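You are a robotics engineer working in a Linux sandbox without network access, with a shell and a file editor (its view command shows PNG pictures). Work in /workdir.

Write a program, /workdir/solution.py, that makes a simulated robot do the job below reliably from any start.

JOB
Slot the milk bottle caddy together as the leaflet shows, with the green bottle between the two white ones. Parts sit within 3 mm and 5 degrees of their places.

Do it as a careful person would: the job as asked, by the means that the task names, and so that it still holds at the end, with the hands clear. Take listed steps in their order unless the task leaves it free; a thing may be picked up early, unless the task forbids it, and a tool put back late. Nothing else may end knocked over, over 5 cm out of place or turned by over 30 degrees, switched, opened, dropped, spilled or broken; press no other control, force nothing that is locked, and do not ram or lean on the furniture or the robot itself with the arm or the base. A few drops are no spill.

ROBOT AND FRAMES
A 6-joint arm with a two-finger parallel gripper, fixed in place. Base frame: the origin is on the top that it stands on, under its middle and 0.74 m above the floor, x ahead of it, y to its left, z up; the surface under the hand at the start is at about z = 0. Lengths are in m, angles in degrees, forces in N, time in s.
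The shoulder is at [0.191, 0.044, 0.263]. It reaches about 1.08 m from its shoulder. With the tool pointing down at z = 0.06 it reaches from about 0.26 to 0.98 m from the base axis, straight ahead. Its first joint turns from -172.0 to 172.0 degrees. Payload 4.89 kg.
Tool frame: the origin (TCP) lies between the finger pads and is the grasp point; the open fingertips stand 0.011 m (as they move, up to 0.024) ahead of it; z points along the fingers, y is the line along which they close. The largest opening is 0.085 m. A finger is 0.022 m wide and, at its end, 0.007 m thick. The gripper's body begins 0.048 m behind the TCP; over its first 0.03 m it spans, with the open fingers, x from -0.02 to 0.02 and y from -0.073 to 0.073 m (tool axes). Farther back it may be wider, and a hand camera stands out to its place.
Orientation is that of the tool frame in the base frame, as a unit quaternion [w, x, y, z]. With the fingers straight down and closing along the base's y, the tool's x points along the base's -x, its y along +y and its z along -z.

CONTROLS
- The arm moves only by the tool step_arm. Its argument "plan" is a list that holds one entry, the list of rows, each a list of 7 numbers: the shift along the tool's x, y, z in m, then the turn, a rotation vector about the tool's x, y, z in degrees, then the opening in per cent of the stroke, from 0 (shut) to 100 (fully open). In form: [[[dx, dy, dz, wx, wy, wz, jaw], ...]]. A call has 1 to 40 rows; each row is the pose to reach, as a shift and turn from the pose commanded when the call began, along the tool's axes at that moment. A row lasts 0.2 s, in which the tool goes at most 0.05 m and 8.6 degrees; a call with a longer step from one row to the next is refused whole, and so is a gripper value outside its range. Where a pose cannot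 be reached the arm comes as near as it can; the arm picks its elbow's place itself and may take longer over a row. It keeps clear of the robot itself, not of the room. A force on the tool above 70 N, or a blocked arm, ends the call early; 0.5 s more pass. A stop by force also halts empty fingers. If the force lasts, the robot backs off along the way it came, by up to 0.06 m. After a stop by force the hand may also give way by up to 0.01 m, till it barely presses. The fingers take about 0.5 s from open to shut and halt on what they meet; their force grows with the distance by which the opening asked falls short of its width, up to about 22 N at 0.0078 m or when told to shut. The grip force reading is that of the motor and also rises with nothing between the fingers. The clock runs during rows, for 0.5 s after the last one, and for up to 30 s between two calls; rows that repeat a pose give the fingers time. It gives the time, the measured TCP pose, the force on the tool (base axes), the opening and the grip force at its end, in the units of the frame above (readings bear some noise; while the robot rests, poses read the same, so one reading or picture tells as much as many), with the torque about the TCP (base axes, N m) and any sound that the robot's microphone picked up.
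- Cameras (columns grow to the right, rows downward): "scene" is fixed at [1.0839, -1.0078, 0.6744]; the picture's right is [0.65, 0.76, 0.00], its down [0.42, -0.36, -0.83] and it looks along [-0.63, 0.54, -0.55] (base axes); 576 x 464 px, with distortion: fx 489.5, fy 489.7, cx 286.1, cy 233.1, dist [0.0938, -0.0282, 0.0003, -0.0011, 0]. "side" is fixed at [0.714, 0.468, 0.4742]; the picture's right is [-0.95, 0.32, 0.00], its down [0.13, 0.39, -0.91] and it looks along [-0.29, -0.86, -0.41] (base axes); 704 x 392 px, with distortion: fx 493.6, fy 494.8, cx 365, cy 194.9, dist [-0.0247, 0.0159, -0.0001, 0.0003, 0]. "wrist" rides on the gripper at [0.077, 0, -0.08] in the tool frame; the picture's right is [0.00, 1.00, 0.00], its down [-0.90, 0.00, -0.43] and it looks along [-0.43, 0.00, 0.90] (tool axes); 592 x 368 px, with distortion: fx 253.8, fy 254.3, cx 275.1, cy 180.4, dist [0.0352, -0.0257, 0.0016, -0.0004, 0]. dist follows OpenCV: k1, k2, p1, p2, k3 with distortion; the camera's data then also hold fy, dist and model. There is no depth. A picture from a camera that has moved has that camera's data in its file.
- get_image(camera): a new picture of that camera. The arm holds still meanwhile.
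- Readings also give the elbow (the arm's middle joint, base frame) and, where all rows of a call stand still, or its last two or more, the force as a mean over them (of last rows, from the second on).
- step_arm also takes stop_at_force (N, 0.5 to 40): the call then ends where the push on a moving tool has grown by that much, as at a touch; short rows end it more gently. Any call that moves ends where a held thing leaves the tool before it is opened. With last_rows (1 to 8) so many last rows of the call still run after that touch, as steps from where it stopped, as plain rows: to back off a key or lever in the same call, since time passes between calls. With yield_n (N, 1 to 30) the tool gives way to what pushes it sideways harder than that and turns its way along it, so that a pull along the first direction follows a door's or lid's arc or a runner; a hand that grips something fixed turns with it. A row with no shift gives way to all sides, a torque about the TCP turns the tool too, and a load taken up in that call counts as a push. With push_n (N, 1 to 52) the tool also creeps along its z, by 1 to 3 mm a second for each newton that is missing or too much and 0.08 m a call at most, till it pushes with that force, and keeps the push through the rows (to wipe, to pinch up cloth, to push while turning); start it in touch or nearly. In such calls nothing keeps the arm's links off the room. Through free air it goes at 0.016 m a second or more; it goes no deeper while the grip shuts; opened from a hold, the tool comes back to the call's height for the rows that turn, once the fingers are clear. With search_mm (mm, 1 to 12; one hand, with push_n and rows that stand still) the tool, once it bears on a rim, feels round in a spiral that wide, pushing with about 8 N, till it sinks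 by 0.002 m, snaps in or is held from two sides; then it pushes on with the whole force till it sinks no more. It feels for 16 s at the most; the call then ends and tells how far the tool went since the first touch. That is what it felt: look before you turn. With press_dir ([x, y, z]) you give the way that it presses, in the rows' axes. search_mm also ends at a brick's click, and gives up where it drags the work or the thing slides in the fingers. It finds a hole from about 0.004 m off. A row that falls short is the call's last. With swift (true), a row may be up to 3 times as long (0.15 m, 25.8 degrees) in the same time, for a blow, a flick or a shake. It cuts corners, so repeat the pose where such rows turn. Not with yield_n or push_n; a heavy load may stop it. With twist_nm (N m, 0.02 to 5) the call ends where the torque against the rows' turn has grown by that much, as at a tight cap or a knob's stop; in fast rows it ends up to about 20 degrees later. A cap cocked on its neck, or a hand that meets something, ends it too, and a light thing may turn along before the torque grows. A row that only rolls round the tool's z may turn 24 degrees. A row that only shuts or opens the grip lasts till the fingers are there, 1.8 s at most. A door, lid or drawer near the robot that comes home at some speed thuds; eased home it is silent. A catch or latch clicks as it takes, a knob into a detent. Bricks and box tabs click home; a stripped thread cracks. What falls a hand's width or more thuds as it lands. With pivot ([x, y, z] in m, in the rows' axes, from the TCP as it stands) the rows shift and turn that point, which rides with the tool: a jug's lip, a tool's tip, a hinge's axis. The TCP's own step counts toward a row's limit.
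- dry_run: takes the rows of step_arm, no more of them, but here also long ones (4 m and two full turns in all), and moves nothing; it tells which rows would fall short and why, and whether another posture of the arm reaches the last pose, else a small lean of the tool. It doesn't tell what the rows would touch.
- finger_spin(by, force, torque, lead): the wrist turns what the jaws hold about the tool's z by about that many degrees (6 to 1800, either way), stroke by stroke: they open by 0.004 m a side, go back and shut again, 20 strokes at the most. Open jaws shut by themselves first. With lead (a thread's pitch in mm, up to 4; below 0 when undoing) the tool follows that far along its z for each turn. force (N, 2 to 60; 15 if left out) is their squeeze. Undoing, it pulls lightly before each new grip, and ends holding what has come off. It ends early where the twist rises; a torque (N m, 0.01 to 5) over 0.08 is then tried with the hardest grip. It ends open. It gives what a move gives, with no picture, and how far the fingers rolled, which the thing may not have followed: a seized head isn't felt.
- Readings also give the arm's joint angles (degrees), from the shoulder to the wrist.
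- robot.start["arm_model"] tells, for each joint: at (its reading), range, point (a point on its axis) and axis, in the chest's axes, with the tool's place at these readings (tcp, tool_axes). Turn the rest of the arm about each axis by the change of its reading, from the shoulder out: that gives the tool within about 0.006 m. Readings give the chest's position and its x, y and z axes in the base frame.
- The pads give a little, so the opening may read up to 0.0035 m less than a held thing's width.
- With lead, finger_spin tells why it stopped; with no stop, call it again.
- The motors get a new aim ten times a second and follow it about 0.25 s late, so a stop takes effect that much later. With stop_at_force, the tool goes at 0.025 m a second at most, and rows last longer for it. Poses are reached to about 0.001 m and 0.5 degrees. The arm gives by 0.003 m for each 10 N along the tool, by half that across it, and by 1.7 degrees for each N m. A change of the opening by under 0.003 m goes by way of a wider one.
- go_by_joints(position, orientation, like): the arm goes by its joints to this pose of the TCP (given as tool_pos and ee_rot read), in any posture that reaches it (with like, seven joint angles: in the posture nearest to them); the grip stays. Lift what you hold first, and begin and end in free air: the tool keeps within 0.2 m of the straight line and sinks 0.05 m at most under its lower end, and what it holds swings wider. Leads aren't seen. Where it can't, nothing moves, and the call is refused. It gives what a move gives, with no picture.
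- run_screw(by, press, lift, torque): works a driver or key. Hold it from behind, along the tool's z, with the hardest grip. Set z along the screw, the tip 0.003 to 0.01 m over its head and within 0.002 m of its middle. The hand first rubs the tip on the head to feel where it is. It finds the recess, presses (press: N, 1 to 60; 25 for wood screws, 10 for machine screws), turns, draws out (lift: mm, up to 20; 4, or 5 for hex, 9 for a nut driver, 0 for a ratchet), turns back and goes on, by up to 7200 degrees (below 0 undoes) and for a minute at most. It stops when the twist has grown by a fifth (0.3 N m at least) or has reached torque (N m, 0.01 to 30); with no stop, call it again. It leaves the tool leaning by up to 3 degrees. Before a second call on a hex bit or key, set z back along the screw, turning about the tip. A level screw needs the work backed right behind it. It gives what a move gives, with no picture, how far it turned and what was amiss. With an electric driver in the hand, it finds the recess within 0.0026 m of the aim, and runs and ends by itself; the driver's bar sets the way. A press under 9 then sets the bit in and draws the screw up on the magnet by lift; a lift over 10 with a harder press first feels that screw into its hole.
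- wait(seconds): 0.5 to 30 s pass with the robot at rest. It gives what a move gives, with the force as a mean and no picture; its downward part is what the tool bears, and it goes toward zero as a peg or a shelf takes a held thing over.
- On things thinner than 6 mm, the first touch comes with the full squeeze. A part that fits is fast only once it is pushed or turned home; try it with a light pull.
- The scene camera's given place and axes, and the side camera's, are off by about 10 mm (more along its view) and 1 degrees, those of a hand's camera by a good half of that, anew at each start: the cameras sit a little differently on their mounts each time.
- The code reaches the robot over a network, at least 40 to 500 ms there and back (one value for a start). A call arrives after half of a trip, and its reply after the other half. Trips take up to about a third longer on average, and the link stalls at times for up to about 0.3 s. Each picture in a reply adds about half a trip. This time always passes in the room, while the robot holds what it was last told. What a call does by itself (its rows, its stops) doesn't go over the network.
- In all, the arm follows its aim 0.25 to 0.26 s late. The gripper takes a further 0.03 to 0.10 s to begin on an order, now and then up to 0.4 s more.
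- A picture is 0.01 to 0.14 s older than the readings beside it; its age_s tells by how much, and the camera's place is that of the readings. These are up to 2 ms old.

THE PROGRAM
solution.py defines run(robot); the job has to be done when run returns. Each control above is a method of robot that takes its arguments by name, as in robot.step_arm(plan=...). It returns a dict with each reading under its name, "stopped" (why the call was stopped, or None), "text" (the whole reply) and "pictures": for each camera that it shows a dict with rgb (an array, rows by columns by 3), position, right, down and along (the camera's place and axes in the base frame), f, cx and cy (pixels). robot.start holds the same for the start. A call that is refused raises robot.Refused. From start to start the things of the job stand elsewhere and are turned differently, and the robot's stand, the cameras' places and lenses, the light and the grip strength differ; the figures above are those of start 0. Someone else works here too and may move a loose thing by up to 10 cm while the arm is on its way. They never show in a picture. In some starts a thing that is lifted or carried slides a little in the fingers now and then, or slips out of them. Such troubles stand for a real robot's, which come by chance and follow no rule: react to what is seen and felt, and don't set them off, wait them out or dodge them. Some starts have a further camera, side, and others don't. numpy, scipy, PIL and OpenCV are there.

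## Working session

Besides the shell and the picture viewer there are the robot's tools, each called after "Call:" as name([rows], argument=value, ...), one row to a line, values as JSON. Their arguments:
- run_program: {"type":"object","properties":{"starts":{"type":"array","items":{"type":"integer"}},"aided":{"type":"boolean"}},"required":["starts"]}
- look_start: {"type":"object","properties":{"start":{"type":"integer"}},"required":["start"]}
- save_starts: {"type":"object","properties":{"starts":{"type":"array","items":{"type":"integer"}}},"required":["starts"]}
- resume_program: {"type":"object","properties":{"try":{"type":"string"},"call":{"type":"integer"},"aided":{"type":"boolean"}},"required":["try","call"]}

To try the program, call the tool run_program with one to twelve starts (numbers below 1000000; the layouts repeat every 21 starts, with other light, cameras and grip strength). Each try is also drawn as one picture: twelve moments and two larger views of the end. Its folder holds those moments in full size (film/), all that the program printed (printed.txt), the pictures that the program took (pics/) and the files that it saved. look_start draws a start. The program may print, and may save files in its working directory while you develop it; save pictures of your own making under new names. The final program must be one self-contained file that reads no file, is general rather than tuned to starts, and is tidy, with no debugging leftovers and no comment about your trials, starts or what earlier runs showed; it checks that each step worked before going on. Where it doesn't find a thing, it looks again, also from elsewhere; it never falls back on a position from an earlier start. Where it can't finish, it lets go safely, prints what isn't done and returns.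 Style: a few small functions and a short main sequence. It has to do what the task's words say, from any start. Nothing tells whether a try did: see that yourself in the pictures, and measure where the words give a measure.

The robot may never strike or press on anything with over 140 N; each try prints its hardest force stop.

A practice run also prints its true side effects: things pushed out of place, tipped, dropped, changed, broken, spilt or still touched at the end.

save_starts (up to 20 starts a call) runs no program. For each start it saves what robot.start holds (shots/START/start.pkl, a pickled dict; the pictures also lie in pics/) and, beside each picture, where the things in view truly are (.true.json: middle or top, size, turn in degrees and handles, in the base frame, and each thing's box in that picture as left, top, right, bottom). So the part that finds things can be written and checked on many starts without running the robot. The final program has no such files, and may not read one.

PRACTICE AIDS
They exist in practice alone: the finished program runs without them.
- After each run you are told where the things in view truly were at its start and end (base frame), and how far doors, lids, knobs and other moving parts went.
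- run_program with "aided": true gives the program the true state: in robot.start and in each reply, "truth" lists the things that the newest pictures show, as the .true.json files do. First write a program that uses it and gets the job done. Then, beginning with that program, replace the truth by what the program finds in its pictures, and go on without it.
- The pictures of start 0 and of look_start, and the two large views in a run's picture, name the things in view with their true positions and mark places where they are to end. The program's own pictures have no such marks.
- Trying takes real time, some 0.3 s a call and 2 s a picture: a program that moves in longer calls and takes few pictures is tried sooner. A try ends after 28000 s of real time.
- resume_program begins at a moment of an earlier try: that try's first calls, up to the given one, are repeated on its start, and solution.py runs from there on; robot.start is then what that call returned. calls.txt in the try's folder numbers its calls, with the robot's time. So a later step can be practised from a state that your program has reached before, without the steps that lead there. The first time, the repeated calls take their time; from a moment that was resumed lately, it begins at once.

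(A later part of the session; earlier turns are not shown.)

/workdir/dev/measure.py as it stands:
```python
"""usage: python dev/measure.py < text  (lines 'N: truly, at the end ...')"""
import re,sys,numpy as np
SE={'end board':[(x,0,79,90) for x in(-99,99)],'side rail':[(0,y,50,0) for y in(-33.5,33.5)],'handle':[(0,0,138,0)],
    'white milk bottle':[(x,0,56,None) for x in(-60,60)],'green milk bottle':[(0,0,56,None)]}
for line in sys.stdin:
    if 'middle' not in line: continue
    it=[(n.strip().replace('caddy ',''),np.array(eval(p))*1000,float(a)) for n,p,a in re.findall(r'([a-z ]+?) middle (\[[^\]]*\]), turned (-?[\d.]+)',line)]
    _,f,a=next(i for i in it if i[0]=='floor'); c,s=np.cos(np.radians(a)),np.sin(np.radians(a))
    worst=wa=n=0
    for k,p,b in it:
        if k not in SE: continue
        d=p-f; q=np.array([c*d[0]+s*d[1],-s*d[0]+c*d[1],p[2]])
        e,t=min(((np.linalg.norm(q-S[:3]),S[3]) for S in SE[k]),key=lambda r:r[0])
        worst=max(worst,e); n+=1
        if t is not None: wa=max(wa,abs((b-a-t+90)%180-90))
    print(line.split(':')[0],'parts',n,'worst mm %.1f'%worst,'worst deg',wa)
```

Call:
run_program(starts=[34,35,36,38,39,40,44,45,46])

```text
start 34: the program ran to its end; ended at 583 s after 329 calls; force stops 0; side effects: none; picture: runs/044_start34/film.png
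truly, at the start (base frame, m): caddy floor middle [0.323, -0.466, 0.009], turned -125.0 degrees; caddy end board middle [0.368, -0.818, 0.01], turned 92.0 degrees; caddy side rail middle [0.391, -0.173, 0.024], turned 177.0 degrees; caddy end board middle [0.364, -0.69, 0.01], turned 92.0 degrees; caddy side rail middle [0.394, -0.113, 0.024], turned 177.0 degrees; caddy handle middle [0.36, -0.222, 0.015], turned 7.0 degrees; white milk bottle middle [0.52, -0.665, 0.054], turned -178.0 degrees; green milk bottle middle [0.524, -0.835, 0.054], turned -178.0 degrees; white milk bottle middle [0.506, -0.749, 0.054], turned 142.0 degrees; caddy rail tray middle [0.392, -0.153, 0.009], turned 87.0 degrees
truly, at the end (base frame, m): caddy floor middle [0.323, -0.466, 0.009], turned -125.0 degrees; caddy end board middle [0.38, -0.386, 0.079], turned -35.0 degrees; caddy side rail middle [0.296, -0.447, 0.05], turned -125.0 degrees; caddy end board middle [0.266, -0.548, 0.079], turned 145.0 degrees; caddy side rail middle [0.351, -0.486, 0.05], turned -125.0 degrees; caddy handle middle [0.323, -0.467, 0.138], turned 55.0 degrees; white milk bottle middle [0.289, -0.515, 0.056], turned 177.0 degrees; green milk bottle middle [0.323, -0.467, 0.056], turned -108.0 degrees; white milk bottle middle [0.358, -0.417, 0.056], turned 166.0 degrees; caddy board tray middle [0.427, -0.752, 0.007], turned 92.0 degrees; caddy leaflet middle [0.086, -0.554, 0.133], turned 84.0 degrees
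The caddy is together.

start 35: the program ran to its end; ended at 793 s after 400 calls; force stops 0; side effects: none; picture: runs/044_start35/film.png
truly, at the start (base frame, m): caddy floor middle [0.409, -0.453, 0.009], turned -132.0 degrees; caddy end board middle [0.36, -0.841, 0.01], turned 103.0 degrees; caddy side rail middle [0.383, -0.146, 0.024], turned 179.0 degrees; caddy end board middle [0.332, -0.716, 0.01], turned 103.0 degrees; caddy side rail middle [0.384, -0.086, 0.024], turned 179.0 degrees; caddy handle middle [0.415, -0.113, 0.015], turned -179.0 degrees; white milk bottle middle [0.488, -0.649, 0.054], turned 165.0 degrees; green milk bottle middle [0.517, -0.827, 0.054], turned -167.0 degrees; white milk bottle middle [0.48, -0.761, 0.054], turned 129.0 degrees; caddy leaflet middle [0.082, -0.444, 0.133], turned 91.0 degrees; caddy rail tray middle [0.383, -0.126, 0.009], turned 89.0 degrees; caddy board tray middle [0.405, -0.765, 0.007], turned 103.0 degrees
truly, at the end (base frame, m): caddy floor middle [0.409, -0.454, 0.009], turned -132.0 degrees; caddy end board middle [0.475, -0.381, 0.079], turned -42.0 degrees; caddy side rail middle [0.434, -0.476, 0.05], turned -132.0 degrees; caddy end board middle [0.342, -0.528, 0.079], turned -42.0 degrees; caddy side rail middle [0.384, -0.432, 0.05], turned 48.0 degrees; caddy handle middle [0.408, -0.455, 0.138], turned -132.0 degrees; white milk bottle middle [0.369, -0.5, 0.056], turned -147.0 degrees; green milk bottle middle [0.409, -0.455, 0.056], turned -149.0 degrees; white milk bottle middle [0.449, -0.41, 0.056], turned 132.0 degrees; caddy board tray middle [0.405, -0.765, 0.007], turned 103.0 degrees; caddy leaflet middle [0.082, -0.444, 0.133], turned 91.0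 degrees
Trying again: stopped in row 20: the held thing left the tool; the commanded pose is now the measured one.
The caddy is together.

start 36: the program ran to its end; ended at 511 s after 317 calls; force stops 0; side effects: none; picture: runs/044_start36/film.png
truly, at the start (base frame, m): caddy floor middle [0.451, -0.347, 0.009], turned 17.0 degrees; caddy end board middle [0.342, -0.814, 0.01], turned 88.0 degrees; caddy side rail middle [0.402, -0.116, 0.024], turned -178.0 degrees; caddy end board middle [0.346, -0.686, 0.01], turned 88.0 degrees; caddy side rail middle [0.4, -0.056, 0.024], turned -178.0 degrees; caddy handle middle [0.353, -0.212, 0.016], turned 3.0 degrees; white milk bottle middle [0.521, -0.564, 0.05], turned -92.0 degrees; green milk bottle middle [0.479, -0.836, 0.054], turned -165.0 degrees; white milk bottle middle [0.508, -0.697, 0.054], turned -59.0 degrees; caddy leaflet middle [0.087, -0.468, 0.133], turned 94.0 degrees
truly, at the end (base frame, m): caddy floor middle [0.451, -0.347, 0.009], turned 17.0 degrees; caddy end board middle [0.546, -0.319, 0.079], turned -73.0 degrees; caddy side rail middle [0.461, -0.379, 0.05], turned -164.0 degrees; caddy end board middle [0.356, -0.375, 0.079], turned 107.0 degrees; caddy side rail middle [0.441, -0.315, 0.05], turned -163.0 degrees; caddy handle middle [0.451, -0.347, 0.138], turned 16.0 degrees; white milk bottle middle [0.394, -0.364, 0.056], turned -90.0 degrees; green milk bottle middle [0.45, -0.347, 0.056], turned -148.0 degrees; white milk bottle middle [0.508, -0.33, 0.056], turned -28.0 degrees; caddy board tray middle [0.405, -0.751, 0.007], turned 88.0 degrees; caddy leaflet middle [0.087, -0.468, 0.133], turned 94.0 degrees
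The caddy is together.

start 38: the program ran to its end; ended at 601 s after 346 calls; force stops 0; side effects: none; picture: runs/044_start38/film.png
truly, at the start (base frame, m): caddy floor middle [0.414, -0.435, 0.009], turned -128.0 degrees; caddy end board middle [0.359, -0.813, 0.01], turned 91.0 degrees; caddy side rail middle [0.402, -0.084, 0.024], turned 171.0 degrees; caddy end board middle [0.356, -0.685, 0.01], turned 91.0 degrees; caddy side rail middle [0.411, -0.024, 0.024], turned 171.0 degrees; caddy handle middle [0.391, -0.151, 0.015], turned 171.0 degrees; white milk bottle middle [0.535, -0.649, 0.054], turned 145.0 degrees; green milk bottle middle [0.516, -0.831, 0.054], turned -179.0 degrees; white milk bottle middle [0.514, -0.746, 0.054], turned -179.0 degrees; caddy rail tray middle [0.405, -0.064, 0.009], turned 81.0 degrees; caddy leaflet middle [0.066, -0.456, 0.133], turned 90.0 degrees
truly, at the end (base frame, m): caddy floor middle [0.415, -0.435, 0.009], turned -128.0 degrees; caddy end board middle [0.476, -0.357, 0.079], turned -38.0 degrees; caddy side rail middle [0.441, -0.456, 0.05], turned -128.0 degrees; caddy end board middle [0.353, -0.513, 0.079], turned 142.0 degrees; caddy side rail middle [0.389, -0.414, 0.05], turned -128.0 degrees; caddy handle middle [0.415, -0.435, 0.138], turned -128.0 degrees; white milk bottle middle [0.377, -0.482, 0.056], turned -179.0 degrees; green milk bottle middle [0.414, -0.434, 0.056], turned -172.0 degrees; white milk bottle middle [0.452, -0.388, 0.056], turned 131.0 degrees; caddy board tray middle [0.419, -0.748, 0.007], turned 91.0 degrees; caddy leaflet middle [0.066, -0.456, 0.133], turned 90.0 degrees
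Trying again: the bottle slipped out of the fingers.
The caddy is together.

start 39: the program ran to its end; ended at 796 s after 384 calls; force stops 0; side effects: none; picture: runs/044_start39/film.png
truly, at the start (base frame, m): caddy floor middle [0.425, -0.344, 0.009], turned 160.0 degrees; caddy end board middle [0.363, -0.85, 0.01], turned 95.0 degrees; caddy side rail middle [0.404, -0.084, 0.024], turned 170.0 degrees; caddy end board middle [0.353, -0.722, 0.01], turned 95.0 degrees; caddy side rail middle [0.414, -0.024, 0.024], turned 170.0 degrees; caddy handle middle [0.393, -0.151, 0.015], turned 170.0 degrees; white milk bottle middle [0.506, -0.689, 0.054], turned -175.0 degrees; green milk bottle middle [0.504, -0.88, 0.054], turned -74.0 degrees; white milk bottle middle [0.513, -0.773, 0.054], turned -175.0 degrees; caddy leaflet middle [0.097, -0.469, 0.133], turned 89.0 degrees
truly, at the end (base frame, m): caddy floor middle [0.426, -0.344, 0.009], turned 160.0 degrees; caddy end board middle [0.333, -0.311, 0.079], turned 70.0 degrees; caddy side rail middle [0.437, -0.313, 0.05], turned 160.0 degrees; caddy end board middle [0.519, -0.378, 0.079], turned -110.0 degrees; caddy side rail middle [0.415, -0.376, 0.05], turned 160.0 degrees; caddy handle middle [0.426, -0.344, 0.138], turned 160.0 degrees; white milk bottle middle [0.483, -0.366, 0.056], turned 134.0 degrees; green milk bottle middle [0.425, -0.345, 0.056], turned -1.0 degrees; white milk bottle middle [0.37, -0.323, 0.056], turned 102.0 degrees; caddy rail tray middle [0.407, -0.064, 0.009], turned 80.0 degrees
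Trying again: stopped in row 22: the held thing left the tool; the commanded pose is now the measured one.
Trying again: the handle is not where it was.
The caddy is together.

start 40: the program ran to its end; ended at 527 s after 326 calls; force stops 0; side effects: none; picture: runs/044_start40/film.png
truly, at the start (base frame, m): caddy floor middle [0.345, -0.371, 0.009], turned 30.0 degrees; caddy end board middle [0.305, -0.894, 0.01], turned 93.0 degrees; caddy side rail middle [0.338, -0.105, 0.024], turned -180.0 degrees; caddy end board middle [0.298, -0.767, 0.01], turned 93.0 degrees; caddy side rail middle [0.338, -0.045, 0.024], turned -180.0 degrees; caddy handle middle [0.322, -0.079, 0.015], turned -1.0 degrees; white milk bottle middle [0.373, -0.556, 0.05], turned -13.0 degrees; green milk bottle middle [0.462, -0.907, 0.054], turned -177.0 degrees; white milk bottle middle [0.445, -0.753, 0.054], turned -116.0 degrees; caddy rail tray middle [0.338, -0.085, 0.009], turned 90.0 degrees
truly, at the end (base frame, m): caddy floor middle [0.345, -0.371, 0.009], turned 31.0 degrees; caddy end board middle [0.431, -0.321, 0.079], turned -59.0 degrees; caddy side rail middle [0.362, -0.4, 0.05], turned -149.0 degrees; caddy end board middle [0.26, -0.422, 0.079], turned 121.0 degrees; caddy side rail middle [0.329, -0.342, 0.05], turned -149.0 degrees; caddy handle middle [0.345, -0.371, 0.138], turned 31.0 degrees; white milk bottle middle [0.293, -0.402, 0.056], turned 2.0 degrees; green milk bottle middle [0.346, -0.371, 0.056], turned -162.0 degrees; white milk bottle middle [0.397, -0.341, 0.056], turned -61.0 degrees; caddy leaflet middle [0.077, -0.578, 0.133], turned 91.0 degrees; caddy board tray middle [0.363, -0.827, 0.007],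 turned 93.0 degrees
The caddy is together.

start 44: the program ran to its end; ended at 734 s after 355 calls; force stops 0; side effects: none; picture: runs/044_start44/film.png
truly, at the start (base frame, m): caddy floor middle [0.415, -0.461, 0.009], turned -29.0 degrees; caddy end board middle [0.347, -0.903, 0.01], turned 93.0 degrees; caddy side rail middle [0.39, -0.125, 0.024], turned -168.0 degrees; caddy end board middle [0.341, -0.775, 0.01], turned 93.0 degrees; caddy side rail middle [0.378, -0.066, 0.024], turned -168.0 degrees; caddy handle middle [0.403, -0.191, 0.015], turned -168.0 degrees; white milk bottle middle [0.418, -0.636, 0.05], turned 90.0 degrees; green milk bottle middle [0.504, -0.917, 0.054], turned -177.0 degrees; white milk bottle middle [0.488, -0.75, 0.054], turned 63.0 degrees; caddy leaflet middle [0.119, -0.391, 0.133], turned 80.0 degrees
truly, at the end (base frame, m): caddy floor middle [0.414, -0.459, 0.009], turned -29.0 degrees; caddy end board middle [0.328, -0.41, 0.079], turned 60.0 degrees; caddy side rail middle [0.398, -0.488, 0.05], turned 151.0 degrees; caddy end board middle [0.501, -0.507, 0.079], turned 61.0 degrees; caddy side rail middle [0.431, -0.43, 0.05], turned 151.0 degrees; caddy handle middle [0.415, -0.459, 0.138], turned 151.0 degrees; white milk bottle middle [0.467, -0.488, 0.056], turned 31.0 degrees; green milk bottle middle [0.413, -0.459, 0.056], turned -72.0 degrees; white milk bottle middle [0.362, -0.429, 0.056], turned 18.0 degrees; caddy rail tray middle [0.388, -0.105, 0.009], turned 102.0 degrees; caddy leaflet middle [0.119, -0.391, 0.133], turned 80.0 degrees
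Trying again: the board had to be drawn into the open.
The caddy is together.

start 45: the program ran to its end; ended at 594 s after 357 calls; force stops 0; side effects: none; picture: runs/044_start45/film.png
truly, at the start (base frame, m): caddy floor middle [0.317, -0.443, 0.009], turned 29.0 degrees; caddy end board middle [0.344, -0.87, 0.01], turned 86.0 degrees; caddy side rail middle [0.418, -0.155, 0.024], turned -174.0 degrees; caddy end board middle [0.352, -0.742, 0.01], turned 86.0 degrees; caddy side rail middle [0.412, -0.095, 0.024], turned -174.0 degrees; caddy handle middle [0.406, -0.041, 0.015], turned -161.0 degrees; white milk bottle middle [0.495, -0.557, 0.05], turned -122.0 degrees; green milk bottle middle [0.498, -0.901, 0.054], turned 176.0 degrees; white milk bottle middle [0.505, -0.719, 0.054], turned 42.0 degrees; caddy leaflet middle [0.051, -0.502, 0.133], turned 98.0 degrees
truly, at the end (base frame, m): caddy floor middle [0.317, -0.442, 0.009], turned 30.0 degrees; caddy end board middle [0.403, -0.394, 0.079], turned -61.0 degrees; caddy side rail middle [0.301, -0.413, 0.05], turned -150.0 degrees; caddy end board middle [0.231, -0.491, 0.079], turned 119.0 degrees; caddy side rail middle [0.333, -0.472, 0.05], turned -150.0 degrees; caddy handle middle [0.318, -0.443, 0.138], turned -150.0 degrees; white milk bottle middle [0.265, -0.472, 0.056], turned -123.0 degrees; green milk bottle middle [0.317, -0.442, 0.056], turned -169.0 degrees; white milk bottle middle [0.369, -0.413, 0.056], turned 72.0 degrees; caddy leaflet middle [0.051, -0.502, 0.133], turned 98.0 degrees; caddy board tray middle [0.409, -0.811, 0.007], turned 86.0 degrees
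Trying again: stopped in row 13: the held thing left the tool; the commanded pose is now the measured one.
The caddy is together.

start 46: the program ran to its end; ended at 643 s after 352 calls; force stops 0; side effects: none; picture: runs/044_start46/film.png
truly, at the start (base frame, m): caddy floor middle [0.37, -0.454, 0.009], turned -141.0 degrees; caddy end board middle [0.339, -0.821, 0.01], turned 88.0 degrees; caddy side rail middle [0.375, -0.05, 0.024], turned -173.0 degrees; caddy end board middle [0.343, -0.693, 0.01], turned 88.0 degrees; caddy side rail middle [0.368, 0.01, 0.024], turned -173.0 degrees; caddy handle middle [0.374, -0.098, 0.015], turned -161.0 degrees; white milk bottle middle [0.499, -0.677, 0.054], turned 178.0 degrees; green milk bottle middle [0.512, -0.861, 0.054], turned 39.0 degrees; white milk bottle middle [0.521, -0.765, 0.054], turned 70.0 degrees; caddy rail tray middle [0.373, -0.03, 0.009], turned 97.0 degrees
truly, at the end (base frame, m): caddy floor middle [0.369, -0.455, 0.009], turned -141.0 degrees; caddy end board middle [0.446, -0.393, 0.079], turned -51.0 degrees; caddy side rail middle [0.348, -0.429, 0.05], turned -141.0 degrees; caddy end board middle [0.292, -0.517, 0.079], turned 129.0 degrees; caddy side rail middle [0.39, -0.481, 0.05], turned -141.0 degrees; caddy handle middle [0.369, -0.456, 0.138], turned -141.0 degrees; white milk bottle middle [0.323, -0.492, 0.056], turned 173.0 degrees; green milk bottle middle [0.37, -0.455, 0.056], turned 33.0 degrees; white milk bottle middle [0.415, -0.418, 0.056], turned 19.0 degrees; caddy board tray middle [0.402, -0.759, 0.007], turned 88.0 degrees; caddy leaflet middle [0.077, -0.501, 0.133], turned 98.0 degrees
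Trying again: the fingers did not get round the board.
The caddy is together.
```

```bash
cd /workdir; python dev/measure.py <<'EOF'
34: caddy floor middle [0.323, -0.466, 0.009], turned -125.0 degrees; caddy end board middle [0.38, -0.386, 0.079], turned -35.0 degrees; caddy side rail middle [0.296, -0.447, 0.05], turned -125.0 degrees; caddy end board middle [0.266, -0.548, 0.079], turned 145.0 degrees; caddy side rail middle [0.351, -0.486, 0.05], turned -125.0 degrees; caddy handle middle [0.323, -0.467, 0.138], turned 55.0 degrees; white milk bottle middle [0.289, -0.515, 0.056], turned 177.0 degrees; green milk bottle middle [0.323, -0.467, 0.056], turned -108.0 degrees; white milk bottle middle [0.358, -0.417, 0.056], turned 166.0 degrees
35: caddy floor middle [0.409, -0.454, 0.009], turned -132.0 degrees; caddy end board middle [0.475, -0.381, 0.079], turned -42.0 degrees; caddy side rail middle [0.434, -0.476, 0.05], turned -132.0 degrees; caddy end board middle [0.342, -0.528, 0.079], turned -42.0 degrees; caddy side rail middle [0.384, -0.432, 0.05], turned 48.0 degrees; caddy handle middle [0.408, -0.455, 0.138], turned -132.0 degrees; white milk bottle middle [0.369, -0.5, 0.056], turned -147.0 degrees; green milk bottle middle [0.409, -0.455, 0.056], turned -149.0 degrees; white milk bottle middle [0.449, -0.41, 0.056], turned 132.0 degrees
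36: caddy floor middle [0.451, -0.347, 0.009], turned 17.0 degrees; caddy end board middle [0.546, -0.319, 0.079], turned -73.0 degrees; caddy side rail middle [0.461, -0.379, 0.05], turned -164.0 degrees; caddy end board middle [0.356, -0.375, 0.079], turned 107.0 degrees; caddy side rail middle [0.441, -0.315, 0.05], turned -163.0 degrees; caddy handle middle [0.451, -0.347, 0.138], turned 16.0 degrees; white milk bottle middle [0.394, -0.364, 0.056], turned -90.0 degrees; green milk bottle middle [0.45, -0.347, 0.056], turned -148.0 degrees; white milk bottle middle [0.508, -0.33, 0.056], turned -28.0 degrees
38: caddy floor middle [0.415, -0.435, 0.009], turned -128.0 degrees; caddy end board middle [0.476, -0.357, 0.079], turned -38.0 degrees; caddy side rail middle [0.441, -0.456, 0.05], turned -128.0 degrees; caddy end board middle [0.353, -0.513, 0.079], turned 142.0 degrees; caddy side rail middle [0.389, -0.414, 0.05], turned -128.0 degrees; caddy handle middle [0.415, -0.435, 0.138], turned -128.0 degrees; white milk bottle middle [0.377, -0.482, 0.056], turned -179.0 degrees; green milk bottle middle [0.414, -0.434, 0.056], turned -172.0 degrees; white milk bottle middle [0.452, -0.388, 0.056], turned 131.0 degrees
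39: caddy floor middle [0.426, -0.344, 0.009], turned 160.0 degrees; caddy end board middle [0.333, -0.311, 0.079], turned 70.0 degrees; caddy side rail middle [0.437, -0.313, 0.05], turned 160.0 degrees; caddy end board middle [0.519, -0.378, 0.079], turned -110.0 degrees; caddy side rail middle [0.415, -0.376, 0.05], turned 160.0 degrees; caddy handle middle [0.426, -0.344, 0.138], turned 160.0 degrees; white milk bottle middle [0.483, -0.366, 0.056], turned 134.0 degrees; green milk bottle middle [0.425, -0.345, 0.056], turned -1.0 degrees; white milk bottle middle [0.37, -0.323, 0.056], turned 102.0 degrees
40: caddy floor middle [0.345, -0.371, 0.009], turned 31.0 degrees; caddy end board middle [0.431, -0.321, 0.079], turned -59.0 degrees; caddy side rail middle [0.362, -0.4, 0.05], turned -149.0 degrees; caddy end board middle [0.26, -0.422, 0.079], turned 121.0 degrees; caddy side rail middle [0.329, -0.342, 0.05], turned -149.0 degrees; caddy handle middle [0.345, -0.371, 0.138], turned 31.0 degrees; white milk bottle middle [0.293, -0.402, 0.056], turned 2.0 degrees; green milk bottle middle [0.346, -0.371, 0.056], turned -162.0 degrees; white milk bottle middle [0.397, -0.341, 0.056], turned -61.0 degrees
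44: caddy floor middle [0.414, -0.459, 0.009], turned -29.0 degrees; caddy end board middle [0.328, -0.41, 0.079], turned 60.0 degrees; caddy side rail middle [0.398, -0.488, 0.05], turned 151.0 degrees; caddy end board middle [0.501, -0.507, 0.079], turned 61.0 degrees; caddy side rail middle [0.431, -0.43, 0.05], turned 151.0 degrees; caddy handle middle [0.415, -0.459, 0.138], turned 151.0 degrees; white milk bottle middle [0.467, -0.488, 0.056], turned 31.0 degrees; green milk bottle middle [0.413, -0.459, 0.056], turned -72.0 degrees; white milk bottle middle [0.362, -0.429, 0.056], turned 18.0 degrees
45: caddy floor middle [0.317, -0.442, 0.009], turned 30.0 degrees; caddy end board middle [0.403, -0.394, 0.079], turned -61.0 degrees; caddy side rail middle [0.301, -0.413, 0.05], turned -150.0 degrees; caddy end board middle [0.231, -0.491, 0.079], turned 119.0 degrees; caddy side rail middle [0.333, -0.472, 0.05], turned -150.0 degrees; caddy handle middle [0.318, -0.443, 0.138], turned -150.0 degrees; white milk bottle middle [0.265, -0.472, 0.056], turned -123.0 degrees; green milk bottle middle [0.317, -0.442, 0.056], turned -169.0 degrees; white milk bottle middle [0.369, -0.413, 0.056], turned 72.0 degrees
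46: caddy floor middle [0.369, -0.455, 0.009], turned -141.0 degrees; caddy end board middle [0.446, -0.393, 0.079], turned -51.0 degrees; caddy side rail middle [0.348, -0.429, 0.05], turned -141.0 degrees; caddy end board middle [0.292, -0.517, 0.079], turned 129.0 degrees; caddy side rail middle [0.39, -0.481, 0.05], turned -141.0 degrees; caddy handle middle [0.369, -0.456, 0.138], turned -141.0 degrees; white milk bottle middle [0.323, -0.492, 0.056], turned 173.0 degrees; green milk bottle middle [0.37, -0.455, 0.056], turned 33.0 degrees; white milk bottle middle [0.415, -0.418, 0.056], turned 19.0 degrees
EOF
```

```text
34 parts 8 worst mm 1.1 worst deg 0
35 parts 8 worst mm 1.4 worst deg 0
36 parts 8 worst mm 1.0 worst deg 1.0
38 parts 8 worst mm 1.4 worst deg 0
39 parts 8 worst mm 1.6 worst deg 0
40 parts 8 worst mm 1.5 worst deg 0
44 parts 8 worst mm 1.2 worst deg 1.0
45 parts 8 worst mm 1.5 worst deg 1.0
46 parts 8 worst mm 1.0 worst deg 0
```

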